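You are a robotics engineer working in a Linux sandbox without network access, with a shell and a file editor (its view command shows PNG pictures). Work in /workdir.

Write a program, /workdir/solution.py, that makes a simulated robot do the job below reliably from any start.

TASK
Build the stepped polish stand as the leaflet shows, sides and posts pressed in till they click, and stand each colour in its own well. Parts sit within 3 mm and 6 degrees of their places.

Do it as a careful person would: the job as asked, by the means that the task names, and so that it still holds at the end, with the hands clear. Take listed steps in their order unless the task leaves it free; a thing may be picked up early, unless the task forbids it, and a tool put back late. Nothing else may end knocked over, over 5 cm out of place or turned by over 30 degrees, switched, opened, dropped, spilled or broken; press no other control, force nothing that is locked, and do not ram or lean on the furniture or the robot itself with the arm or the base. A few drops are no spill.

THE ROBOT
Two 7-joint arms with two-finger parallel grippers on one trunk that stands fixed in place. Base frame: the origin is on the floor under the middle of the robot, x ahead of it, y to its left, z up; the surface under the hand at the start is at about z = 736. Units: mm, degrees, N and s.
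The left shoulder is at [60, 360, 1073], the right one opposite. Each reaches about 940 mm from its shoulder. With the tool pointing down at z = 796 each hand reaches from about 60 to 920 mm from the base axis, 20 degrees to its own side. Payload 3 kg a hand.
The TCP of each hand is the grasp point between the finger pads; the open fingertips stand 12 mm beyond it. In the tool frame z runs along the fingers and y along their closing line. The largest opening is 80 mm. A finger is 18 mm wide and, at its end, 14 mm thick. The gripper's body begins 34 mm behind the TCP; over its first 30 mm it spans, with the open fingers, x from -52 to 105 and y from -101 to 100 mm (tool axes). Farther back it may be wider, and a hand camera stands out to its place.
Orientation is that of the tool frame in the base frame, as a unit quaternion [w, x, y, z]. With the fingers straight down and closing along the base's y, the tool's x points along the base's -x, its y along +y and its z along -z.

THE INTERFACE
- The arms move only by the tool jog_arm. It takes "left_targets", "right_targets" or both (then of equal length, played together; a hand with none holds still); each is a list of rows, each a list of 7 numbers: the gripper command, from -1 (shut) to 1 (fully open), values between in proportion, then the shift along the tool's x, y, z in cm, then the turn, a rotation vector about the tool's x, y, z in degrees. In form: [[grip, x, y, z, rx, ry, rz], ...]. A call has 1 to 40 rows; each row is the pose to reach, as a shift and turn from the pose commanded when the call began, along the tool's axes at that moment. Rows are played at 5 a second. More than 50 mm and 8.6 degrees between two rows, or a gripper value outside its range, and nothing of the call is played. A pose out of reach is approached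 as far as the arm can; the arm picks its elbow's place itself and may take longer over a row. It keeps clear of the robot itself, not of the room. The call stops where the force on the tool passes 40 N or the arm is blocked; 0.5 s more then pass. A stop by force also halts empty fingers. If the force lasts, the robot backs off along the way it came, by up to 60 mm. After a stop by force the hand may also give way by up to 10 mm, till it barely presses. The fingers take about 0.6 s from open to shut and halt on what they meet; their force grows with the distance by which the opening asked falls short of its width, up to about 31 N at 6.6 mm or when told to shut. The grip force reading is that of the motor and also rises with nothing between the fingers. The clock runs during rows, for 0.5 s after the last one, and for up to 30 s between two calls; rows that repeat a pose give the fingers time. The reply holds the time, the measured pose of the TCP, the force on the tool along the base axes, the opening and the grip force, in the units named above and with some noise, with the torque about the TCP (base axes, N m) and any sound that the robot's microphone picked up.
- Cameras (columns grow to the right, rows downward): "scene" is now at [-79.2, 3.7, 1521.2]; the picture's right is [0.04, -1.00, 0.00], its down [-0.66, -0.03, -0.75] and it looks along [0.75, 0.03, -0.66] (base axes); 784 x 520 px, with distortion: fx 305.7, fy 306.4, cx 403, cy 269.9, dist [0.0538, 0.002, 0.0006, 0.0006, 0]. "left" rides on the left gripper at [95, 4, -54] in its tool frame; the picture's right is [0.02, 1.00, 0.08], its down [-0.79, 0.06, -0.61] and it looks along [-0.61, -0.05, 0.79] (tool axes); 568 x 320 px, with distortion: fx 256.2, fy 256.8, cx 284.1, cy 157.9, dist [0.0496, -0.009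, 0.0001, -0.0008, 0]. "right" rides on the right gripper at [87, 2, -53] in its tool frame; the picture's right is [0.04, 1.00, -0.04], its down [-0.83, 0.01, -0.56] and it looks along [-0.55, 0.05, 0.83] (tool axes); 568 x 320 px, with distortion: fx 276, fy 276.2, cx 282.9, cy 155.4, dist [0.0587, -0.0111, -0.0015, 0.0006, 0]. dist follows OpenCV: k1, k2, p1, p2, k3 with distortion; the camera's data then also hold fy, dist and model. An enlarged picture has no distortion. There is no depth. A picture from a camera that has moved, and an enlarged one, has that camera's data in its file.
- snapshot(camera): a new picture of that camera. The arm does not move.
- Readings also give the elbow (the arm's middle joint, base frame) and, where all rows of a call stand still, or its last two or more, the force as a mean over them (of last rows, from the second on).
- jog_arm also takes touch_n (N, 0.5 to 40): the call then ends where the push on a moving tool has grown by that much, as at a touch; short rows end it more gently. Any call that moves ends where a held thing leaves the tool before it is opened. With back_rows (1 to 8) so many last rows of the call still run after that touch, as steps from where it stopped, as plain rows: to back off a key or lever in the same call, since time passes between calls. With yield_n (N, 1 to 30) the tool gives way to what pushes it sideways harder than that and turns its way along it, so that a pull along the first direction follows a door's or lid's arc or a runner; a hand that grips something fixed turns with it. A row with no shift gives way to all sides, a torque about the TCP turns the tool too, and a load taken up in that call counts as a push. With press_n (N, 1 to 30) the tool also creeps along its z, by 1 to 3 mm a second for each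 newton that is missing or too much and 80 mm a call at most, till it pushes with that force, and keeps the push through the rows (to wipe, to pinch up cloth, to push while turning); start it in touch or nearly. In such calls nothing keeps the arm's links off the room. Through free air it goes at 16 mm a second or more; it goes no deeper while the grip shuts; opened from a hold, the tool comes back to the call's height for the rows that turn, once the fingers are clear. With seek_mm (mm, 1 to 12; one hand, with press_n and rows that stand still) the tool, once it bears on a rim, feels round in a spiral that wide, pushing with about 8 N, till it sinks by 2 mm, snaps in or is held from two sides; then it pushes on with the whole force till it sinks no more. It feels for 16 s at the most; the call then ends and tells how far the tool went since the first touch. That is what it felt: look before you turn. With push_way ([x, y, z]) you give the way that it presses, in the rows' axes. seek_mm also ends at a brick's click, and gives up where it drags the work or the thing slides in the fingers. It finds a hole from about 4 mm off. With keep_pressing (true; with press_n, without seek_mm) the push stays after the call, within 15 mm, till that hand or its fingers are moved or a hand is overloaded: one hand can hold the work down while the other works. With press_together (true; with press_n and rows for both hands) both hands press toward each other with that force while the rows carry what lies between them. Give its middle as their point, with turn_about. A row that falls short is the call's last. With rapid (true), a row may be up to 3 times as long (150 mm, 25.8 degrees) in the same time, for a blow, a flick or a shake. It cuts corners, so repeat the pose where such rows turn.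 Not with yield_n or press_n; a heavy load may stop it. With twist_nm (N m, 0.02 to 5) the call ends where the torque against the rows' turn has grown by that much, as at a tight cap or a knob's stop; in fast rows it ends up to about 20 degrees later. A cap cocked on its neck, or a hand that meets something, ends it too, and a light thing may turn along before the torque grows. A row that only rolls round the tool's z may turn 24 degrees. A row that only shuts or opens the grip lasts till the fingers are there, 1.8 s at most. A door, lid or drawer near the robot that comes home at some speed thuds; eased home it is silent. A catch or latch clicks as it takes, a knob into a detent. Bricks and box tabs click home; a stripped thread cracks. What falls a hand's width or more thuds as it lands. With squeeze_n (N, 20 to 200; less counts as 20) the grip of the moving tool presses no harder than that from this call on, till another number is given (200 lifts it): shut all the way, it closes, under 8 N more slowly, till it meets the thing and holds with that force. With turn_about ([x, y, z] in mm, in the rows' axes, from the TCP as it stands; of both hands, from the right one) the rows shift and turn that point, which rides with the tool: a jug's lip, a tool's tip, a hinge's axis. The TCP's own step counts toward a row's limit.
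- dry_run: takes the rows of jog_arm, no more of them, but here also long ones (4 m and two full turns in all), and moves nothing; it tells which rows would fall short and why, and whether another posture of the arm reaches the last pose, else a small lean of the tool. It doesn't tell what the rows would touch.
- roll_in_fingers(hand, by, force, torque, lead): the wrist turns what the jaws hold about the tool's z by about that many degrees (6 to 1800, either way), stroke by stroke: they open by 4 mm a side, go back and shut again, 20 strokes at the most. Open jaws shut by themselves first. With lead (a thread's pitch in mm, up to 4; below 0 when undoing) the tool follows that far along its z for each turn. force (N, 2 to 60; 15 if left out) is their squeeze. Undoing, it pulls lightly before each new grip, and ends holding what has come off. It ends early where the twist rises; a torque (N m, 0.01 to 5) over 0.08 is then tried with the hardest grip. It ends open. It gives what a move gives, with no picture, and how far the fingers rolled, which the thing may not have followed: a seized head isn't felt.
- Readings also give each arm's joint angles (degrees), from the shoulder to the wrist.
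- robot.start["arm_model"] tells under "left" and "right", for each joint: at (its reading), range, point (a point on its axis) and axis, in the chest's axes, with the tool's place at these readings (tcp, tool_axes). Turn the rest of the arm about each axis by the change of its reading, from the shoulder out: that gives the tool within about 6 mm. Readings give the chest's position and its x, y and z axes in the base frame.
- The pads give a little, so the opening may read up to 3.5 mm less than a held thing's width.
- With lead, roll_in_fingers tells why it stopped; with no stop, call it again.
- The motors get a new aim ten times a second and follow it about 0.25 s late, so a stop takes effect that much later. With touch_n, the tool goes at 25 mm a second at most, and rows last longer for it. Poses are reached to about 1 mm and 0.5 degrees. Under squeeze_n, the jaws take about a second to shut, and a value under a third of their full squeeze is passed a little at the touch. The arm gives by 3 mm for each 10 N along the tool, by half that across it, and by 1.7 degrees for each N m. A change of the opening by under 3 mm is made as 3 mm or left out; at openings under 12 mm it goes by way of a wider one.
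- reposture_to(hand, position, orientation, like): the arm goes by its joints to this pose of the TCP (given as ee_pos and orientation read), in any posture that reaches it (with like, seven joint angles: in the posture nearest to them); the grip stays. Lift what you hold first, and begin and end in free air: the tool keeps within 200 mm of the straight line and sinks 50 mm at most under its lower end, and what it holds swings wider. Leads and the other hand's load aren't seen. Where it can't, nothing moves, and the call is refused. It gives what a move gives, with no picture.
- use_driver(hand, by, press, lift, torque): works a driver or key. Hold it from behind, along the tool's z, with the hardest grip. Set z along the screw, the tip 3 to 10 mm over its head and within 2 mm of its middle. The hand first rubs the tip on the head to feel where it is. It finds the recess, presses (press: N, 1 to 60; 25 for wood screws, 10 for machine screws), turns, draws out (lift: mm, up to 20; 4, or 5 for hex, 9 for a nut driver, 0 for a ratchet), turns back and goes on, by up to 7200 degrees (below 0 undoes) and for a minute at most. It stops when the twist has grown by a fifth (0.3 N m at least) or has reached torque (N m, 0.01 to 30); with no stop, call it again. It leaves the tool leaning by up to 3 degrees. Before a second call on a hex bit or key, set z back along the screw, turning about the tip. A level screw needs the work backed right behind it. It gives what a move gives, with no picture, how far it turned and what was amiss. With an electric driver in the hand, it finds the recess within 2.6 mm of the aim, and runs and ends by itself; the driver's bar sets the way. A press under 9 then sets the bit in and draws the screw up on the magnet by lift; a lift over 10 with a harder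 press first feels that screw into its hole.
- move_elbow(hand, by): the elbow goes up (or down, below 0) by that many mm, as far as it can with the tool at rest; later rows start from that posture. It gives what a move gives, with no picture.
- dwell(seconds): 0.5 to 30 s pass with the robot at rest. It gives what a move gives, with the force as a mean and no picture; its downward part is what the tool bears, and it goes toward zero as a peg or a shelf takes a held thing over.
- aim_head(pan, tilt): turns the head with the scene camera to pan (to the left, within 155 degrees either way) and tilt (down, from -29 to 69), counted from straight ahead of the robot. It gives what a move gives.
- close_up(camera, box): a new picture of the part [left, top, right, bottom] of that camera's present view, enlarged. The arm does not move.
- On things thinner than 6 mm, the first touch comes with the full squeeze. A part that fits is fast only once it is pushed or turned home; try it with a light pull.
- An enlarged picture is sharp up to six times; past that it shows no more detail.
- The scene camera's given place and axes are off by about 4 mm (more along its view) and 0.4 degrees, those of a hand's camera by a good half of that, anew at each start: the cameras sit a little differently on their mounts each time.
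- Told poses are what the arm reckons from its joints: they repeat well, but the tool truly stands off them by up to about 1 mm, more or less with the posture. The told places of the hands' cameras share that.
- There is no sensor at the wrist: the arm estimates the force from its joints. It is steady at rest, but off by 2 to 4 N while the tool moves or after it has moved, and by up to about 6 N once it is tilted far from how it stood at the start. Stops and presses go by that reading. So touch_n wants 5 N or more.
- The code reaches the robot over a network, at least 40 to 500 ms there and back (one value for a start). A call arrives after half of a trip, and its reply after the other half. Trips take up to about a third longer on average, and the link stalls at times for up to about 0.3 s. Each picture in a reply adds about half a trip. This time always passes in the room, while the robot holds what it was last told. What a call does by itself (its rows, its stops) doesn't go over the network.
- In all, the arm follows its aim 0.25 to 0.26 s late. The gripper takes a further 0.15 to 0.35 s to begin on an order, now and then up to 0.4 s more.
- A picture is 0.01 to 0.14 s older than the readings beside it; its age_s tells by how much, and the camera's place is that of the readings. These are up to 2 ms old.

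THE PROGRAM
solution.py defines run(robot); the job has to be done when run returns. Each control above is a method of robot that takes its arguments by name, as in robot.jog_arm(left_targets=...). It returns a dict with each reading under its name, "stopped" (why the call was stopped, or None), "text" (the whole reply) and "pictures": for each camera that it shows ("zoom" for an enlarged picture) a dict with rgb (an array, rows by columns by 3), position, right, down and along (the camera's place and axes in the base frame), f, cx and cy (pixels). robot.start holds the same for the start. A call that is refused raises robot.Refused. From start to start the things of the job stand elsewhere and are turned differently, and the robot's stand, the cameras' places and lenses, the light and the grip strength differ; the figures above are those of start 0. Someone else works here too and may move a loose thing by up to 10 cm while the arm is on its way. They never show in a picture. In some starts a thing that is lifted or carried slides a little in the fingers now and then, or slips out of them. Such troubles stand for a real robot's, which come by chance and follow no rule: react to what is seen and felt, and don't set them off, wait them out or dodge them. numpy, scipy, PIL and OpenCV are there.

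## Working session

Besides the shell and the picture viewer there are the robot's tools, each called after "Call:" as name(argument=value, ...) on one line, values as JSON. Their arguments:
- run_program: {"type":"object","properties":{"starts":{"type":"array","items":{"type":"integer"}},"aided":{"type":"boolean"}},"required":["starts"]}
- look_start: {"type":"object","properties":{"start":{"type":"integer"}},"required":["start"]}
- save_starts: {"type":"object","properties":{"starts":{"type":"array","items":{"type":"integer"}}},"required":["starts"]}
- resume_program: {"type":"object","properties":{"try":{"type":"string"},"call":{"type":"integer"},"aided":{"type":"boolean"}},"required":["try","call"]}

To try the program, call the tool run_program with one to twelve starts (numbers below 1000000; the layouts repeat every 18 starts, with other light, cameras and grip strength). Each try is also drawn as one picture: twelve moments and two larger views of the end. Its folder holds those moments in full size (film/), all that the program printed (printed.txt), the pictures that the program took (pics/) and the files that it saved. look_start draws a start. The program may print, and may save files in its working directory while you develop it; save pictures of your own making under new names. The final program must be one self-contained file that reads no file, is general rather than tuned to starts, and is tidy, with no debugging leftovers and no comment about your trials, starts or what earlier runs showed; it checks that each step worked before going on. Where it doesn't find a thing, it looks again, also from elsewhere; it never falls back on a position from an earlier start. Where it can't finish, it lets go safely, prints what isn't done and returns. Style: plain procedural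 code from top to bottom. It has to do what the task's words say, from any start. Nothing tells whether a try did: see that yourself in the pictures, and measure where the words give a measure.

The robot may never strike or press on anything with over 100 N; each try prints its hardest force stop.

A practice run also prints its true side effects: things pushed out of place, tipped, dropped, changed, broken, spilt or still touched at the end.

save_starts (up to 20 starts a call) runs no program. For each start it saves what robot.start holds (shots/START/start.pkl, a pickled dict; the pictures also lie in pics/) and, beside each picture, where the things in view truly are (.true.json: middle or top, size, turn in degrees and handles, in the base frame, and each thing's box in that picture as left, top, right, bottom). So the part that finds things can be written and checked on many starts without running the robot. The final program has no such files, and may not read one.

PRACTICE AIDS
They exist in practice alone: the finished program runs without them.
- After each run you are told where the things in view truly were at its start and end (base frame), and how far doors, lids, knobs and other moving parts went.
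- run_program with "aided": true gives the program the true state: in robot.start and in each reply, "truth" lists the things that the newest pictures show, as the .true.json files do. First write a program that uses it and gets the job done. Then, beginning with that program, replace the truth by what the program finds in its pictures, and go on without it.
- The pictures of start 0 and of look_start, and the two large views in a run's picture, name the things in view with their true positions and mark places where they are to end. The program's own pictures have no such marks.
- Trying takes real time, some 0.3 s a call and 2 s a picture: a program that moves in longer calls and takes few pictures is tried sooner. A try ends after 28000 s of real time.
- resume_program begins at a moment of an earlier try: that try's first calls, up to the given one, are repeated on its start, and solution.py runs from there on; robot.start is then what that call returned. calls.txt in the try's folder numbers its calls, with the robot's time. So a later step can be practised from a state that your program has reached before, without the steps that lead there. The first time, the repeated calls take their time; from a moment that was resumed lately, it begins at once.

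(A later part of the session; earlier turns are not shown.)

```bash
cd /workdir/dev && wc -l src/*.py && cat src/a_shapes.py
```

```text
  285 src/a_shapes.py
  591 src/b_vision.py
  256 src/c_motion.py
  228 src/d_survey.py
  364 src/e_plan.py
  357 src/f_work.py
 2081 total
"""Build the stepped polish stand and stand each bottle in the well that the leaflet gives it.

Every part is found by matching a model of its edges to the pictures. It is looked at again
before it is gripped, once more in the fingers above its place, and after it is let go.
Lengths are in mm and angles in degrees; poses are 4 x 4 matrices in the robot's base frame.
A part's own frame has its origin in the middle of its underside, x towards the back of the
finished stand and y towards its left.
"""
import itertools

import cv2
import numpy as np
from scipy.linalg import block_diag
from scipy.ndimage import distance_transform_edt
from scipy.optimize import linear_sum_assignment
from scipy.spatial.transform import Rotation


class Record:
    """Some values under their names."""

    def __init__(self, **values):
        vars(self).update(values)


X, Y, Z = np.eye(3)
HANDS = ('left', 'right')
CAMERAS = ('scene',) + HANDS
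job = Record()  # all that is known about the robot and the work; filled in by begin()


# ---------------------------------------------------------------- poses

def shift(*vector):
    T = np.eye(4)
    T[:3, 3] = np.ravel(vector)
    return T


def turn(axis, degrees=1.0):
    T = np.eye(4)
    T[:3, :3] = cv2.Rodrigues(np.radians(np.asarray(axis, float) * degrees))[0]
    return T


def inverse(T):
    return np.linalg.inv(T)


def apply(T, points):
    return points @ T[:3, :3].T + T[:3, 3]


def from_step(step):
    """The pose for a shift and a rotation vector, six numbers in all."""
    return shift(step[:3]) @ turn(step[3:])


def step_between(A, B):
    """The shift and the rotation vector that lead from pose A to pose B, in A's axes."""
    T = inverse(A) @ B
    return np.r_[T[:3, 3], Rotation.from_matrix(T[:3, :3]).as_rotvec(degrees=True)]


def apart(A, B):
    """The distance and the angle between two poses."""
    step = step_between(A, B)
    return np.linalg.norm(step[:3]), np.linalg.norm(step[3:])


def unit(v):
    return v / np.maximum(np.sqrt((v * v).sum(-1, keepdims=True)), 1e-9)


def bearing(v):
    return np.degrees(np.arctan2(v[1], v[0]))


def wrapped(degrees):
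    return (degrees + 180) % 360 - 180


def grid(*axes):
    return np.stack(np.meshgrid(*axes, indexing='ij'), -1).reshape(-1, len(axes)).astype(float)


# ---------------------------------------------------------------- the parts' shapes
# Sizes are those of the kit's design; job.scale is the measured size of the kit on the table.
# An edge sample holds a point, the edge's direction, the normals of the two faces that meet
# there and, for the outline of a round surface, its radius round that point.

STEPS = ((-47, 26), (0, 56), (47, 86))  # a side's steps: middle and height
BASE_TOP, SEAT_FLOOR = 20, 8
GROOVE_X, GROOVE_Y, SOCKET_X, SOCKET_Y = -14, 100, 74, 70
POST_TOP, FORK_FLOOR = 184, 167.5
LEDGE_TOP, WELL_FLOOR = 14, 4
WELLS_Y = (63, 21, -21, -63)
CAP_TOP = 76
SYMMETRY = {'side': 1, 'post': 2, 'sign': 1, 'ledge': 2, 'bottle': 24}  # about the upright


def line(a, b, normal1, normal2, count=None):
    a, b = np.array(a, float), np.array(b, float)
    count = count or int(2 + np.linalg.norm(b - a) ** 0.6)
    points = a + (b - a) * np.linspace(0.08, 0.92, count)[:, None]
    return np.c_[points, np.tile(np.r_[unit(b - a), normal1, normal2, 0], (count, 1))]


def rectangle(x0, x1, y0, y1, z, face=Z, outward=1):
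    """The four edges of a level face, or with outward = -1 of a hole in it."""
    return [line((x0, y0, z), (x1, y0, z), face, -outward * Y),
            line((x0, y1, z), (x1, y1, z), face, outward * Y),
            line((x0, y0, z), (x0, y1, z), face, -outward * X),
            line((x1, y0, z), (x1, y1, z), face, outward * X)]


def uprights(x, facing, half, z0, z1):
    return [line((x, s * half, z0), (x, s * half, z1), facing * X, s * Y) for s in (-1, 1)]


def ring(y, z, radius, count, outward=0, upward=1):
    """A level circle on a surface that faces so much outward and upward."""
    angle = np.arange(count) * 2 * np.pi / count
    out = np.c_[np.cos(angle), np.sin(angle), 0 * angle]
    normal = unit(outward * out + upward * Z)
    return np.c_[(0, y, z) + radius * out, np.cross(Z, out), normal, normal, 0 * angle]


def flanks(x, heights, radii, count):
    """The two outlines of an upright cone."""
    return [np.linspace(*(np.r_[x, 0, z, Z, Z, Z, s * r] for z, r in zip(heights, radii)), count)
            for s in (-1, 1)]


def skin(low, high, spacing):
    """Points on the faces of a box."""
    points = grid(*(np.linspace(a, b, int((b - a) / spacing) + 2) for a, b in zip(low, high)))
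    return points[(np.isclose(points, low) | np.isclose(points, high)).any(1)]


def shape(edges, boxes, tint=None, core=(), points=None, spacing=9):
    """Edge samples, boxes that hold the part, and inner points that show its tint."""
    if points is None:
        points = np.vstack([skin(low, high, spacing) for low, high in boxes])
    return Record(edges=np.vstack(edges), boxes=np.array(boxes, float), tint=tint,
                  core=np.array(core, float), points=points)


def base_shape():
    edges = rectangle(-92, 92, -115, 115, BASE_TOP)
    for s in (-1, 1):
        for x, y, a, b in ((GROOVE_X, s * GROOVE_Y, 71, 5), (SOCKET_X, s * SOCKET_Y, 8.5, 8.5)):
            edges += rectangle(x - a, x + a, y - b, y + b, BASE_TOP, outward=-1)
    return shape(edges, [((-92, -115, 0), (92, 115, BASE_TOP))], 'wood',
                 grid((-80, 0, 80), (-90, -30, 30, 90), [BASE_TOP]))


def side_shape():
    half, below = 4.4, 0
    edges = rectangle(-70.3, 70.3, -half, half, 0, -Z) + uprights(70.3, 1, half, 0, 86)
    edges.append(line((70.3, -half, 86), (70.3, half, 86), Z, X))
    boxes, core = [], []
    for x, top in STEPS:
        edges += rectangle(x - 23.4, x + 23.4, -half, half, top)[:3]
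        edges += uprights(x - 23.4, -1, half, below, top) + flanks(x, (top + 2, top + 8), (3, 3), 3)
        boxes += [((x - 23.4, -half, 0), (x + 23.4, half, top)),
                  ((x - 2.6, -2.6, top), (x + 2.6, 2.6, top + 12))]
        core += [(x + dx, 0, top - dz) for dx, dz in ((-17, 6), (17, 6), (0, 16))]
        below = top
    return shape(edges, boxes, 'pink', core + [(62, 0, 50), (35, 0, 45), (62, 0, 25)])


def post_shape():
    half = 7.85
    edges = rectangle(-half, half, -half, half, 0, -Z)
    for s in (-1, 1):
        edges += uprights(s * half, s, half, 0, POST_TOP)
        edges.append(line((s * half, -half, POST_TOP), (s * half, half, POST_TOP), Z, s * X))
        edges.append(line((s * 4.7, -half, POST_TOP), (s * 4.7, half, POST_TOP), Z, Z))
        y, face = s * half, s * Y
        edges.append(line((-3, y, FORK_FLOOR), (3, y, FORK_FLOOR), face, face))
        edges += [line((x, y, FORK_FLOOR), (x, y, POST_TOP - 3), face, face) for x in (-3, 3)]
    return shape(edges, [((-half, -half, 0), (half, half, POST_TOP))], 'wood',
                 grid([0], [0], np.linspace(178, 35, 12)))


def sign_shape():
    edges = rectangle(-2.5, 2.5, -100, 100, 54) + rectangle(-2.5, 2.5, -100, 100, 0, -Z)
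    edges += uprights(-2.5, -1, 100, 0, 54) + uprights(2.5, 1, 100, 0, 54)
    edges += [line((2.5 * s, -100, 18.5), (2.5 * s, 100, 18.5), s * X, s * X) for s in (-1, 1)]
    return shape(edges, [((-2.5, -100, 0), (2.5, 100, 54))], 'pink',
                 grid([0], (-92, 92, -72, 72), (8, 13)))


def ledge_shape():
    edges = rectangle(-22, 22, -113, 113, LEDGE_TOP)
    edges += [samples[::3] for samples in rectangle(-22, 22, -113, 113, 0, -Z)]
    edges += [ring(y, LEDGE_TOP, 15.5, 20) for y in WELLS_Y]
    edges += [ring(y, z, 3.65, 10, 0, up) for y in (-GROOVE_Y, GROOVE_Y)
              for z, up in ((0, -1), (LEDGE_TOP, 1))]
    box = (-22, -113, 0), (22, 113, LEDGE_TOP)
    points = np.vstack([skin(*box, 9)] + [ring(y, LEDGE_TOP, 15.5, 20)[:, :3] for y in WELLS_Y])
    for y in WELLS_Y:
        points = points[np.hypot(points[:, 0], points[:, 1] - y) > 15.4]
    return shape(edges, [box], 'wood', grid((-15, 15), (-104, 104, -63, 63, -21, 21), [9]), points)


def bottle_shape():
    edges = [ring(0, CAP_TOP, 8, 20, -1, 0.6), ring(0, 72.5, 8.3, 20, 1, 0.3),
             ring(0, 39.8, 8.9, 16, 1, -0.3), ring(0, 1.2, 13.8, 16, 1, -0.3)]
    edges += flanks(0, (49, 71), (8.9, 8.3), 7) + flanks(0, (6, 30), (14, 14.55), 7)
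    profile = ((0, 13.5), (12, 14), (24, 14.3), (35, 14.5), (48, 9), (62, 8.5), (76, 8.3))
    return shape(edges, [((-14.5, -14.5, 0), (14.5, 14.5, 39)), ((-9, -9, 39), (9, 9, 76))], 'odd',
                 grid([0], [0], (20, 44, 50, 56, 62, 68)), np.vstack([ring(0, z, r, 14)[:, :3] for z, r in profile]))


def on_chart(x, y):
    """Where the leaflet's view from above shows the point x, y of the base."""
    return np.stack([0 * x, 0.369 * y - 100.3, 0.369 * x + 44.7], -1)


def leaflet_shape():
    """An A3 board with the frames of the steps and the outline of the view from above."""
    strokes = [((0, -200, z), (0, 200, z)) for z in (6.5, 94, 180, 267)]
    strokes += [((0, y, 94 if abs(y) == 100 else 6.5), (0, y, 267)) for y in range(-200, 201, 100)]
    board = np.array([(0, 209, 0), (0, -209, 0), (0, -209, 298), (0, 209, 298)])
    chart = on_chart(np.array([-92, -92, 92, 92]), np.array([115, -115, -115, 115]))
    for corners in (board, chart):
        strokes += zip(corners, np.roll(corners, 1, 0))
    return shape([line(a, b, -X, -X, 14) for a, b in strokes], [((0, -210, 0), (3, 210, 298))],
                 spacing=14)


def pads_shape():
    """The pads of the open fingers, in the tool's frame."""
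    strokes = np.array([((8.7, 49.3, -4.4), (8.7, 49.2, 8.5)), ((8.7, 42, 9.15), (8.7, 48, 9.15)),
                        ((8.7, 42, -5.65), (8.7, 48, -5.65)), ((-8.7, 42, -5.6), (-8.7, 48, -5.6))])
    edges = [line(a, b, X, X, 8) for a, b in np.concatenate([strokes, strokes * (1, -1, 1)])]
    return shape(edges, [((-9, -54, -6), (9, 54, 12))])


SHAPES = {'base': base_shape(), 'side': side_shape(), 'post': post_shape(), 'sign': sign_shape(),
          'ledge': ledge_shape(), 'bottle': bottle_shape(), 'leaflet': leaflet_shape(),
          'pads': pads_shape()}


def new_part(kind, T):
    return Record(kind=kind, T=T, placed=False, colour=None)


def size_of(kind):
    return 1.0 if kind in ('leaflet', 'pads') else job.scale


def points_of(kind, T):
    return apply(T, SHAPES[kind].points * size_of(kind))


def boxes_of(kind):
    return SHAPES[kind].boxes * size_of(kind)


def gap_to(boxes, points):
    """The least distance from the points to the boxes; below 0 if one lies inside."""
    if not len(points):
        return np.inf
    out = np.maximum(boxes[:, None, 0] - points, points - boxes[:, None, 1])
    return (np.sqrt((np.maximum(out, 0) ** 2).sum(-1)) + np.minimum(out.max(-1), 0)).min()


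FINGERS, BODY = slice(8), slice(8, None)  # among a hand's boxes


def hand_boxes(hand, opening):
    """Boxes round the fingers, the gripper, its camera and the last link, in the tool's frame."""
    y, camera = opening / 2, job.mount[hand][:3, 3]
    finger = np.array([((-9, y, -9), (9, y + 14, 12)), ((-10, y + 1, -16), (10, y + 18, -9)),
                       ((-10, y + 1, -23), (10, y + 21.5, -16)), ((-11, y + 1, -36), (11, y + 27, -23))])
    mirrored = np.sort(finger * (1, -1, 1), axis=1)
    body = [((-21, -102, -56), (21, 102, -34)), ((-31, -103, -101), (31, 103, -56)),
            ((-53, -26, -92), (-20, 26, -43)), (camera - (24, 18, 27), camera + (21, 18, 17)),
            ((30, -10, -104), (90, 10, -60)),
            ((-45, -28, -165), (45, 28, -100)), ((-28, -45, -165), (28, 45, -100)),
            ((0, 0, -165), (72, 72, -122))]
    return np.concatenate([finger, mirrored, body])
```

```bash
cd /workdir/dev && cat src/b_vision.py
```

```text
# ---------------------------------------------------------------- pictures

DIRECTIONS = 12  # bins for the direction of an edge in a picture


def camera_pose(picture):
    T = shift(picture['position'])
    axes = np.c_[picture['right'], picture['down'], picture['along']]
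    T[:3, :3] = Rotation.from_matrix(axes).as_matrix()
    return T


def tool_pose(hand):
    w, x, y, z = job.reply[hand + '_orientation']
    T = shift(job.reply[hand + '_ee_pos'] + job.offset[hand])
    T[:3, :3] = Rotation.from_quat([x, y, z, w]).as_matrix()
    return T


def finger_gap(hand):
    return job.reply[hand + '_finger_gap']


def arm_boxes(hand, camera):
    """What of an arm may stand in a camera's view, as poses with their boxes."""
    tool, boxes = tool_pose(hand), hand_boxes(hand, finger_gap(hand))
    wrist = wrist_of(hand, tool)[1]
    x, y, z = job.reply[hand + '_elbow'] - wrist
    forearm = shift(wrist) @ turn(Z, bearing((x, y))) @ turn(Y, -bearing((np.hypot(x, y), z)))
    sleeve = np.array([((-55, -65, -60), (np.linalg.norm((x, y, z)) + 55, 65, 60))])
    return [(tool, boxes[FINGERS])] if hand == camera else [(tool, boxes), (forearm, sleeve)]


def make_view(camera, picture):
    rgb = np.asarray(picture['rgb'], np.float32)
    hands = arm_boxes('left', camera) + arm_boxes('right', camera)
    return Record(camera=camera, rgb=rgb, image=cv2.GaussianBlur(rgb, (0, 0), 0.9),
                  T=shift(job.offset[camera]) @ camera_pose(picture) @ job.correction[camera],
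                  focal=(picture['f'], picture.get('fy', picture['f'])),
                  centre=(picture['cx'] - 0.5, picture['cy'] - 0.5), dist=picture.get('dist'),
                  size=np.array(rgb.shape[1::-1]), hands=hands, edge_distance=None)


def project(view, points):
    """The pixels of points; those behind the camera land far outside the picture."""
    d = (points - view.T[:3, 3]) @ view.T[:3, :3]
    depth = np.maximum(d[..., 2], 1e-3)
    x, y = np.clip(d[..., 0] / depth, -2, 2), np.clip(d[..., 1] / depth, -2, 2)
    if view.dist is not None:
        k1, k2, p1, p2, k3 = view.dist
        r2 = np.minimum(x * x + y * y, 3)
        gain = 1 + r2 * (k1 + r2 * (k2 + r2 * k3))
        x, y = (x * gain + 2 * p1 * x * y + p2 * (r2 + 2 * x * x),
                y * gain + p1 * (r2 + 2 * y * y) + 2 * p2 * x * y)
    return np.stack([x, y], -1) * view.focal + view.centre


def in_picture(view, pixels, border=3):
    return ((pixels > border) & (pixels < view.size - 1 - border)).all(-1)


def cells(view, pixels):
    """Row and column indices for pixels."""
    index = np.clip(np.rint(pixels), 0, view.size - 1).astype(int)
    return index[..., 1], index[..., 0]


def snapshot(camera):
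    return make_view(camera, job.robot.snapshot(camera=camera)['pictures'][camera])


def close_up(wide, points):
    """A new picture of that part of an unenlarged view in which the points lie."""
    pixels = np.clip(project(wide, points), 0, wide.size)
    low, high = pixels.min(0), pixels.max(0)
    half = np.clip(((high - low) / wide.size).max(), 1 / 6, 1) * wide.size / 2
    middle = np.clip((low + high) / 2, half, wide.size - half)
    box = np.rint(np.r_[middle - half, middle + half]).astype(int).tolist()
    reply = job.robot.close_up(camera=wide.camera, box=box)
    return make_view(wide.camera, reply['pictures']['zoom'])


def balanced(view):
    """The picture without its colour cast, which is judged by its greyer pixels."""
    pixels = view.rgb[::4, ::4].reshape(-1, 3) + 1
    pixels = pixels[pixels.mean(1) > np.percentile(pixels.mean(1), 20) - 1]
    cast = np.ones(3)
    for _ in range(3):
        tinge = np.log(pixels / cast).std(1)
        grey = pixels[tinge <= np.percentile(tinge, 40)]
        cast = np.median(grey / grey.mean(1, keepdims=True), 0)
    return cv2.GaussianBlur((view.rgb / cast).astype(np.float32), (0, 0), 0.8)


def tint_mask(view, tint):
    """The pixels of that tint; 'odd' ones are those that differ from their surroundings."""
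    if tint == 'odd':
        around = cv2.medianBlur(np.uint8(view.rgb), 75)
        return abs(np.log((view.image + 10) / (around + 10.0))).max(-1) > 0.16
    hue, saturation, value = cv2.split(cv2.cvtColor(balanced(view), cv2.COLOR_RGB2HSV))
    middle, width = {'wood': (36, 22), 'pink': (335, 24)}[tint]
    return (abs(wrapped(hue - middle)) < width) & (saturation > 0.24) & (value > 18)


def edge_distance(view):
    """For each direction, every pixel's distance to the nearest edge that runs that way."""
    if view.edge_distance is None:
        lifted = np.sqrt((view.image + 8) * 255)
        gx, gy = (cv2.Sobel(lifted, cv2.CV_32F, *order) for order in ((1, 0), (0, 1)))
        channel = (gx * gx + gy * gy).argmax(2)[..., None]
        gx, gy = (np.take_along_axis(g, channel, 2)[..., 0] for g in (gx, gy))
        least = max(14, 3 * np.percentile(np.hypot(gx, gy), 35))
        edges = cv2.Canny(gx.astype(np.int16), gy.astype(np.int16), least, 1.5 * least,
                          L2gradient=True) > 0
        direction = np.degrees(np.arctan2(gx, -gy))
        maps = []
        for k in range(DIRECTIONS):
            alike = abs(wrapped(2 * direction - 360 * k / DIRECTIONS)) < 400 / DIRECTIONS
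            maps.append(cv2.distanceTransform(np.uint8(~(edges & alike)), cv2.DIST_L2, 3))
        view.edge_distance = np.array(maps)
    return view.edge_distance


# ---------------------------------------------------------------- matching shapes to pictures

def outline(kind, poses, view, every=1):
    """The edge samples of a shape at each pose: points, directions, and which face the camera."""
    edges, size = SHAPES[kind].edges[::every], size_of(kind)
    R, origin = poses[:, :3, :3], poses[:, None, :3, 3]
    sight = unit((view.T[:3, 3] - origin) @ R - edges[:, :3] * size)
    points = (edges[:, :3] + edges[:, 12:] * unit(np.cross(edges[:, 3:6], sight))) * size
    facing = np.maximum((sight * edges[:, 6:9]).sum(-1), (sight * edges[:, 9:12]).sum(-1)) > 0.06
    facing = (facing | (edges[:, 12] != 0)) & (abs((sight * edges[:, 3:6]).sum(-1)) < 0.99)
    back = R.transpose(0, 2, 1)
    return points @ back + origin, edges[:, 3:6] @ back, facing


def hidden(points, view, part):
    """Which of a part's points lie behind a hand, another part or the part itself."""
    blocks = view.hands + [(p.T, boxes_of(p.kind)) for p in job.parts
                           if p is not part and not p.kind == part.kind == 'base']
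    if part.kind == 'side':
        blocks.append((part.T, boxes_of('side') + [[0.4], [-0.4]]))
    result = np.zeros(len(points), bool)
    for T, boxes in blocks:
        eye = apply(inverse(T), view.T[:3, 3])
        rays = apply(inverse(T), points) - eye + 1e-9
        reach = (boxes[:, :, None] - eye) / rays
        enter, leave = reach.min(1).max(-1), reach.max(1).min(-1)
        short = 1 - 2 / np.linalg.norm(rays, axis=1)
        result |= ((enter < leave) & (enter > 0) & (enter < short)).any(0)
    return result


def likeness(kind, poses, view, slack, every=1):
    """For each pose, the share of the shape's edges that the picture has within slack mm."""
    result = []
    for batch in np.array_split(poses, len(poses) // 1500 + 1):
        points, along, facing = outline(kind, batch, view, every)
        pixels = project(view, points)
        run = project(view, points + along) - pixels
        way = np.rint(np.arctan2(run[..., 1], run[..., 0]) * DIRECTIONS / np.pi).astype(int)
        off = edge_distance(view)[(way % DIRECTIONS, *cells(view, pixels))]
        allowed = 1.5 + slack * view.focal[0] / np.linalg.norm(points - view.T[:3, 3], axis=-1)
        match = np.where(in_picture(view, pixels), np.clip(1 - (off / allowed) ** 2, 0, 1), 0.3)
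        result.append((match * facing).sum(1) / np.maximum(facing.sum(1), 1))
    return np.concatenate(result)


def measure(part, view, reach):
    """How far the picture's edges lie from the part's visible edge samples, across them.

    Gives the samples, the directions across, the offsets in mm (nan where the picture has no
    edge within reach) and the size of a pixel at each sample.
    """
    points, along, facing = (a[0] for a in outline(part.kind, part.T[None], view))
    seen = facing & in_picture(view, project(view, points))
    seen[seen] = ~hidden(points[seen], view, part)
    points, along = points[seen], along[seen]
    across = unit(np.cross(along, points - view.T[:3, 3]))
    pixel = (points - view.T[:3, 3]) @ view.T[:3, 2] / view.focal[0]
    if not len(points):
        return points, across, pixel, pixel
    width = np.maximum(reach / pixel, 2)[:, None]
    steps = np.arange(-int(width.max()) - 2, int(width.max()) + 2.1, 0.5)
    probes = points[:, None] + (across * pixel[:, None])[:, None] * steps[:, None]
    profile = 0
    for side in (-1, 0, 1):
        at = project(view, probes + side * (along * pixel[:, None])[:, None]).astype(np.float32)
        profile += cv2.remap(view.image, at, None, cv2.INTER_CUBIC, None, cv2.BORDER_REPLICATE) / 3
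    profile *= np.sqrt(64 / (abs(profile).mean(1, keepdims=True) + 8))
    slope = np.linalg.norm(profile[:, 2:] - profile[:, :-2], axis=2)
    before, here, after, steps = slope[:, :-2], slope[:, 1:-1], slope[:, 2:], steps[2:-2]
    peaks = (here > before) & (here >= after) & (here > 3) & (abs(steps) <= width)
    merit = peaks * np.sqrt(here) * np.exp(-(steps / width) ** 2)
    best = np.arange(len(points)), merit.argmax(1)
    bend = np.minimum(before[best] - 2 * here[best] + after[best], -1e-6)
    offset = (steps[best[1]] + 0.25 * (before[best] - after[best]) / bend) * pixel
    return points, across, np.where(peaks.any(1), offset, np.nan), pixel


def weighted_edges(part, view, reach):
    """The edges that were found, each weighted by how sharp and how credible it is."""
    points, across, offset, pixel = measure(part, view, reach)
    weight = 1 / np.hypot(1.2 * pixel, 0.3) / np.hypot(1, offset / np.hypot(0.5 * pixel, reach / 4))
    found = np.isfinite(offset)
    return points[found], (across * weight[:, None])[found], (offset * weight)[found]


def step_effect(frame, points, across):
    """How a step in that frame moves the points across their edges."""
    moments = np.radians(np.cross(points - frame[:3, 3], across))
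    return np.c_[across @ frame[:3, :3], moments @ frame[:3, :3]]


def edges_confirmed(parts, views, blind=0 * Z):
    """How many of the parts' edge samples the pictures confirm, and how many they could show.

    A sample counts the less, the more its edge lies across the blind direction.
    """
    hits = shown = 0
    for part, view in itertools.product(parts, views):
        _, across, offset, pixel = measure(part, view, 0.8)
        weight = np.sqrt(1.001 - (across @ blind) ** 2)
        hits += weight[abs(np.nan_to_num(offset, nan=9)) < np.hypot(0.8 * pixel, 0.4)].sum()
        shown += weight.sum()
    return hits, shown


def support(parts, views, blind=0 * Z):
    hits, shown = edges_confirmed(parts, views, blind)
    return hits / (shown + 4)


def refuted(parts, views, share=0.5):
    """Whether clearly less than that share of the parts' visible edges is in the pictures."""
    hits, shown = edges_confirmed(parts, views)
    return hits + 4 < share * shown


def fit(parts, views, frame, spread, reaches=(3, 2, 1.2, 0.8, 0.8)):
    """Move the parts as one until their edges lie on those of the pictures; gives the support.

    spread tells how far they may well be off, as a step in the given frame.
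    """
    starts, step, spread = [part.T for part in parts], np.zeros(6), np.array(spread, float)
    for reach in reaches:
        A, b = [np.eye(6)], [-step]
        for part, view in itertools.product(parts, views):
            points, across, offset = weighted_edges(part, view, reach)
            A.append(step_effect(frame, points, across) * spread)
            b.append(offset)
        step += np.linalg.lstsq(np.vstack(A), np.concatenate(b), rcond=None)[0]
        for part, start in zip(parts, starts):
            part.T = frame @ from_step(step * spread) @ inverse(frame) @ start
    return support(parts, views)


def fit_on_mat(parts, views, reaches=(3, 2, 1.2, 0.8, 0.8), rise=0.0):
    middle = points_of(parts[0].kind, parts[0].T).mean(0)
    return fit(parts, views, shift(middle), (3, 3, rise, 0, 0, 5), reaches)


def carry_along(parts, T):
    """Give the first of the parts that pose; the others go with it."""
    change = T @ inverse(parts[0].T)
    for part in parts:
        part.T = change @ part.T


def refit(parts, views, rise=0.0):
    """Fit known parts anew, as one; they may stand some millimetres off. Gives the support."""
    kind, known, results = parts[0].kind, parts[0].T, []
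    near = shifted(known, (7.5, 7.5, 0), 1.5)
    others = (T for view in views if in_picture(view, project(view, points_of(kind, known))).any()
              for T in best_poses(kind, near, view, 1.2, 3))
    for start in itertools.chain([known], others):
        carry_along(parts, start)
        score = fit_on_mat(parts, views, rise=rise)
        results.append((score - 0.01 * apart(known, parts[0].T)[0], parts[0].T))
        if score > 0.85:
            break
    score, T = max(results, key=lambda result: result[0])
    carry_along(parts, T)
    return score


def is_gone(part, views):
    """Whether a loose part has left its place; the head's camera follows a small, clear shift."""
    known = part.T
    score, gone = refit([part], views), refuted([part], views)
    if views[0].camera in HANDS or score < 0.7 or apart(known, part.T)[0] < 2.5:
        part.T = known
    if gone or part.T is not known: note('   weak' if gone else '   follow', part.kind, known[:3, 3], score, (part.T - known)[:3, 3])
    return gone


def shifted(T, spans, spacing):
    """The pose, shifted to all points of a grid that spans so far each way."""
    offsets = grid(*(np.arange(-span, span + 0.1, spacing) for span in spans))
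    poses = np.tile(T, (len(offsets), 1, 1))
    poses[:, :3, 3] += offsets
    return poses


def adjust(parts, sights):
    """Refine the stand's pose, the kit's size and the errors of cameras and arms, all at once.

    parts are those of the stand, the base first. A sight holds a view, the parts that it shows,
    and the shift that it alone needs to match them, with that shift's spread. job.doubt is the
    covariance of all the values, and is carried on from one call to the next.
    """
    base, count = parts[0], len(job.doubt)
    spread = block_diag(np.linalg.cholesky(job.doubt), *(np.diag(s.spread) for s in sights))
    total = np.concatenate([np.zeros(count)] + [s.shift / s.spread for s in sights])
    for sight in sights:
        sight.view.T = shift(sight.shift) @ sight.view.T
    for reach in (1.5, 1.5, 1.2, 0.8, 0.8):
        A, b = [np.eye(len(total))], [-total]
        for i, sight in enumerate(sights):
            edges = [weighted_edges(part, sight.view, reach) for part in sight.parts]
            points, across, offset = map(np.concatenate, zip(*edges))
            c, rows = 7 + 9 * CAMERAS.index(sight.view.camera), np.zeros((len(points), len(total)))
            if sight.parts[0] is base:
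                rows[:, :6] = step_effect(base.T, points, across)
                rows[:, 6] = ((points - base.T[:3, 3]) * across).sum(1)
                rows[:, c + 6:c + 9] = -across
            rows[:, c:c + 6] = -step_effect(sight.view.T, points, across)
            rows[:, count + 3 * i:count + 3 * i + 3] = -across
            A.append(rows @ spread)
            b.append(offset)
        A = np.vstack(A)
        step = np.linalg.solve(A.T @ A, A.T @ np.concatenate(b))
        total += step
        step = spread @ step
        carry_along(parts, base.T @ from_step(step[:6]))
        job.scale *= 1 + step[6]
        for part in parts:
            part.T = shift(step[6] * (part.T - base.T)[:3, 3]) @ part.T
        errors = dict(zip(CAMERAS, step[7:count].reshape(-1, 9)))
        for camera, error in errors.items():
            job.correction[camera] = job.correction[camera] @ from_step(error[:6])
            job.offset[camera] = job.offset[camera] + error[6:]
            if camera in HANDS:
                job.aim[camera] = shift(error[6:]) @ job.aim[camera]
        for sight, own in zip(sights, step[count:].reshape(-1, 3)):
            error, sight.shift = errors[sight.view.camera], sight.shift + own
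            sight.view.T = shift(own + error[6:]) @ sight.view.T @ from_step(error[:6])
    job.doubt = (spread @ np.linalg.solve(A.T @ A, spread.T))[:count, :count]


def first_sight(part, view, spacing, spans, spread):
    """A sight of a part that may lie so far from where the view is thought to show it."""
    near = shifted(part.T, spans, spacing)
    seen = new_part(part.kind, best_poses(part.kind, near, view, spacing, 1)[0])
    fit([seen], [view], seen.T, (4, 4, 4, 0, 0, 1), (0.75 * spacing, 1.5, 1, 0.8))
    return Record(parts=[part], view=view, shift=(part.T - seen.T)[:3, 3], spread=[spread] * 3)


def calibrate(base, views):
    """Calibrate on views of the base; a hand's camera is also matched to its own finger pads."""
    head = [4, 4, 9, 0.6, 0.6, 0.6, 0.01, 0.01, 0.01]
    hand = [2.2, 2.2, 3.5, 0.25, 0.25, 0.25, 0.6, 0.6, 0.6]
    job.doubt = np.diag(np.square([50, 50, 30, 0.001, 0.001, 10, 0.05] + head + hand + hand))
    sights = [first_sight(base, view, 5, (75, 75, 25), 0.3) for view in views]
    for view in views:
        if view.camera in HANDS:
            mount = job.mount[view.camera] @ job.correction[view.camera]
            in_tool = Record(**dict(vars(view), T=mount, hands=[]))
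            sights.append(first_sight(new_part('pads', np.eye(4)), in_tool, 1.3, (9, 9, 9), 0.3))
    adjust([base], sights)
    return min(support([base], [view]) for view in views)


# ---------------------------------------------------------------- finding parts on the mat

CELL = 6
SPACE = np.arange(-270, 250, CELL), np.arange(-540, 540, CELL), np.arange(-8, 200, CELL)
TURNS = {'side': 30000, 'post': 6000, 'sign': 30000, 'ledge': 15000, 'bottle': 300}


def tinted_poses(kind, view, spots, rests):
    """The poses, of all rests at all spots, at which the picture has the part's tint."""
    tint, poses = SHAPES[kind].tint, []
    core = SHAPES[kind].core * size_of(kind) if tint != 'odd' else ()
    mask = tint and tint_mask(view, tint)
    for rest in rests:
        left, misses = spots, np.zeros(len(spots))
        for point in core:
            pixels = project(view, left + apply(rest, point))
            misses = misses + ~(mask[cells(view, pixels)] & in_picture(view, pixels))
            left, misses = left[misses <= len(core) / 4], misses[misses <= len(core) / 4]
        batch = np.tile(rest, (len(left), 1, 1))
        batch[:, :3, 3] += left
        poses.append(batch)
    return np.concatenate(poses)


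def best_poses(kind, poses, view, slack, count):
    """The poses that match the picture best."""
    every = max(1, len(SHAPES[kind].edges) // 45)
    if len(poses) > 3000:
        poses = poses[np.argsort(-likeness(kind, poses, view, slack, every))[:3000]]
    return distinct(poses[np.argsort(-likeness(kind, poses, view, slack))], 2 * slack, count)


def overlaps(part):
    points = points_of(part.kind, part.T)
    return any(gap_to(boxes_of(other.kind), apply(inverse(other.T), points)) < -3.5
               or gap_to(boxes_of(other.kind), apply(inverse(other.T), points.mean(0)[None])) < 2
               for other in job.parts if other is not part)


def free_spots(xs, ys):
    """A grid of places on the table or the base, given in the mat's frame, that no part covers."""
    spots = apply(job.mat, grid(xs, ys, [0]))
    for part in job.parts:
        if part is job.base:
            spots[covered(part, spots + 4 * Z)] += BASE_TOP * job.scale * Z
        else:
            spots = spots[~covered(part, spots + 4 * Z)]
    return spots


def upright_guesses(kind, views):
    """Likely places for parts of that kind that stand on the table or the base."""
    spacing = 2.5 if kind in ('bottle', 'post') else 3.5
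    spots = free_spots(np.arange(-270, 220, spacing), np.arange(-520, 520, spacing))
    step = min(15, np.degrees(8 / np.ptp(SHAPES[kind].points[:, :2])))
    span = 180 if kind == 'sign' else 360 / SYMMETRY[kind]  # its two faces look alike
    rests = [turn(Z, yaw) for yaw in np.arange(0, span, step) + bearing(job.mat[:3, 0]) - 90]
    for view in views[:7]:
        shown = spots[in_picture(view, project(view, spots + 30 * Z))]
        shown = shown[np.linalg.norm(shown - view.T[:3, 3], axis=1) < 2.3 * view.focal[0]]
        poses = tinted_poses(kind, view, shown, rests)
        for T in best_poses(kind, poses, view, spacing, 10 + 2 * missing(kind)):
            guess = new_part(kind, T)
            if not overlaps(guess) and fit_on_mat([guess], views) > 0.3:
                yield guess


def tinted_points(kind, points, views):
    """Which points show a kind's tint in most of the views that can see them."""
    yes, no, against = np.zeros(len(points)), np.zeros(len(points)), []
    for view in views:
        pixels = project(view, points)
        tinted = tint_mask(view, SHAPES[kind].tint)[cells(view, pixels)]
        yes += in_picture(view, pixels) & tinted
        against.append(in_picture(view, pixels) & ~tinted)
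    for view, plain in zip(views, against):
        no[plain & (yes > 2)] += ~hidden(points[plain & (yes > 2)], view, job.base)
    return (yes > 2) & (yes > 2.4 * no)


def likely_space(kind, views):
    """Maps of the space over the table: where a missing part may be, and where it may rest."""
    points, size = apply(job.mat, grid(*SPACE)), [len(axis) for axis in SPACE]
    solid = np.any([covered(part, points) for part in job.parts], 0).reshape(size)
    solid[:, :, 0] = True
    tinted = tinted_points(kind, points, views).reshape(size)
    if kind == 'sign':  # its band is too slight to fill the cells
        tinted = distance_transform_edt(~tinted) < 1.5
    (leaflet,) = (part for part in job.parts if part.kind == 'leaflet')
    in_front = apply(inverse(leaflet.T), points)[:, 0].reshape(size) < (-25 if kind == 'bottle' else -5)
    return tinted & in_front & ~solid, CELL * distance_transform_edt(~solid) < 45


def poses_within(kind, space, low):
    """Poses, turned any way, that have a shape's core in that space and its lowest point low."""
    margin, found = 240 // CELL, []
    space, low = np.pad(space, margin), np.flatnonzero(np.pad(space & low, margin))
    turns = Rotation.from_quat(job.random.normal(size=(TURNS[kind], 4))).as_matrix()
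    cores = SHAPES[kind].core * size_of(kind) @ turns.transpose(0, 2, 1)
    lowest = cores[np.arange(len(turns)), cores[..., 2].argmin(1)]
    for k, steps in enumerate(np.rint((cores - lowest[:, None]) / CELL).astype(int) @ space.strides):
        left, misses = low, 0
        for step in steps:
            misses = misses + ~space.take(left + step)
            left, misses = left[misses <= len(steps) / 6], misses[misses <= len(steps) / 6]
        found.append(left * len(turns) + k)
    note('   cells', len(low), 'poses', sum(map(len, found)))
    index, k = np.divmod(job.random.permutation(np.concatenate(found))[:500000], len(turns))
    poses = np.tile(np.eye(4), (len(k), 1, 1))
    poses[:, :3, :3] = turns[k]
    poses[:, :3, 3] = CELL * (np.c_[np.unravel_index(index, space.shape)] - margin) - lowest[k]
    return job.mat @ shift([axis[0] for axis in SPACE]) @ poses


def fallen_guesses(kind, views):
    """Likely poses for parts of that kind that lie or lean in any way."""
    poses = poses_within(kind, *likely_space(kind, views))
    for samples, keep in ((14, 15000), (50, 3000)):
        poses = poses[np.argsort(-agreement(kind, poses, views, 5, samples))[:keep]]
    centre, extent = shift(SHAPES[kind].core.mean(0) * job.scale), SHAPES[kind].points.var(0)
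    thin, _, long = np.eye(3)[np.argsort(extent)]
    spread = np.r_[1, 1, 1, np.degrees((extent.sum() - extent) ** -0.5)] / 2
    for T in distinct(poses, 12, 30):
        changes = [turn(long, roll) @ turn(thin, flip) for roll in range(0, 360, 12) for flip in (0, 180)]
        for slack in (4, 4, 3, 3, 2, 2, 1.5):
            near = T @ centre @ np.array(changes) @ inverse(centre)
            T = near[np.argmax(agreement(kind, near, views, slack, 50))]
            changes = [np.eye(4), *map(from_step, job.random.normal(size=(120, 6)) * spread * slack)]
        guess = new_part(kind, T)
        if fit_freely(guess, views) > 0.3:
            yield guess


def agreement(kind, poses, views, slack, samples):
    """For each pose, its likeness in the views that show it best, judged by so many samples."""
    scores = np.zeros((len(views), len(poses)))
    middles = poses[:, :3] @ np.r_[points_of(kind, np.eye(4)).mean(0), 1]
    for score, view in zip(scores, views):
        shown = in_picture(view, project(view, middles))
        score[shown] = likeness(kind, poses[shown], view, slack, len(SHAPES[kind].edges) // samples)
    return np.sort(scores, 0)[-4:].mean(0)


def fit_freely(part, views):
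    return fit([part], views, shift(points_of(part.kind, part.T).mean(0)), (3, 3, 3, 6, 6, 6))


def turn_aright(part, views):
    """Of a part's poses that have much the same outline, take the one that its details show."""
    centre, found, results = shift(boxes_of(part.kind).mean((0, 1))), part.T, []
    for roll, flip in itertools.product((0, 90), (0, 180)):
        part.T = found @ centre @ turn(Z, roll) @ turn(X, flip) @ inverse(centre)
        fit_freely(part, views)
        hits, shown = edges_confirmed([part], views)
        results.append((hits - 0.5 * shown, part.T))
    note('   aright', part.kind, np.array([r[0] for r in results]))
    part.T = max(results, key=lambda result: result[0])[1]


def find(kind, views, fallen):
    """Add missing parts of that kind to the known ones, the clearest first."""
    guesses = [*upright_guesses(kind, views), *(fallen_guesses(kind, views) if fallen else ())]
    while missing(kind):
        guesses = [guess for guess in guesses if not overlaps(guess)]
        scores = [fit_on_mat([guess], views, (0.8,)) for guess in guesses]
        note('   best', kind, max(scores, default=0)) if fallen or missing(kind) == 1 or max(scores, default=0) < 0.7 else 0
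        if max(scores, default=0) < (0.62 if fallen else 0.65):
            break
        job.parts.append(guesses.pop(int(np.argmax(scores))))
        if fallen:
            turn_aright(job.parts[-1], views)


def covered(part, points):
    local = apply(inverse(part.T), points)
    return np.any([((local > low) & (local < high)).all(1) for low, high in boxes_of(part.kind)], 0)


def distinct(poses, distance, count):
    """The first so many of the poses, no two of them much alike."""
    chosen = []
    while len(poses) and len(chosen) < count:
        chosen.append(poses[0])
        change = abs(poses - poses[0])
        poses = poses[(change[:, :3, 3].max(1) > distance) | (change[:, :3, :3].max((1, 2)) > 0.4)]
    return chosen


def find_base(wide):
    """The base, roughly, and a close picture of it; its height is yet to be measured."""
    spots = grid(np.arange(250, 1000, 8), np.arange(-800, 800, 8), [745])
    spots = spots[abs(np.hypot(spots[:, 0], spots[:, 1]) - 720) < 280]
    poses = tinted_poses('base', wide, spots, [turn(Z, yaw) for yaw in range(-70, 71, 4)])
    for T in best_poses('base', poses, wide, 8, 2):
        view = close_up(wide, apply(T, grid((-135, 135), (-160, 160), [10])))
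        near = grid(*[np.arange(-15, 16, 3)] * 2, [0], [0], [0], np.arange(-6, 7, 2))
        near = np.array([T @ from_step(step) for step in near])
        results = []
        for job.scale in np.arange(0.89, 1.08, 0.015):
            base = new_part('base', best_poses('base', near, view, 3, 1)[0])
            results.append((fit_on_mat([base], [view]), job.scale, base))
        score, job.scale, base = max(results, key=lambda result: result[0])
        if score > 0.55:
            return base, view
    return None, None


def find_leaflet(view):
    spots = apply(job.mat, grid(np.arange(110, 330, 6), np.arange(-260, 261, 6), [-3]))
    yaw = bearing(job.mat[:3, 0])
    rests = [turn(Z, yaw + off) @ turn(Y, 30) for off in range(-30, 31, 3)]
    poses = best_poses('leaflet', tinted_poses('leaflet', view, spots, rests), view, 6, 4)
    guesses = [new_part('leaflet', T) for T in poses]
    scores = [fit([g], [view], g.T, (8, 8, 1, 0.3, 2, 4), (8, 6, 4, 2, 1.2)) for g in guesses]
    return guesses[int(np.argmax(scores))] if max(scores) > 0.35 else None
```

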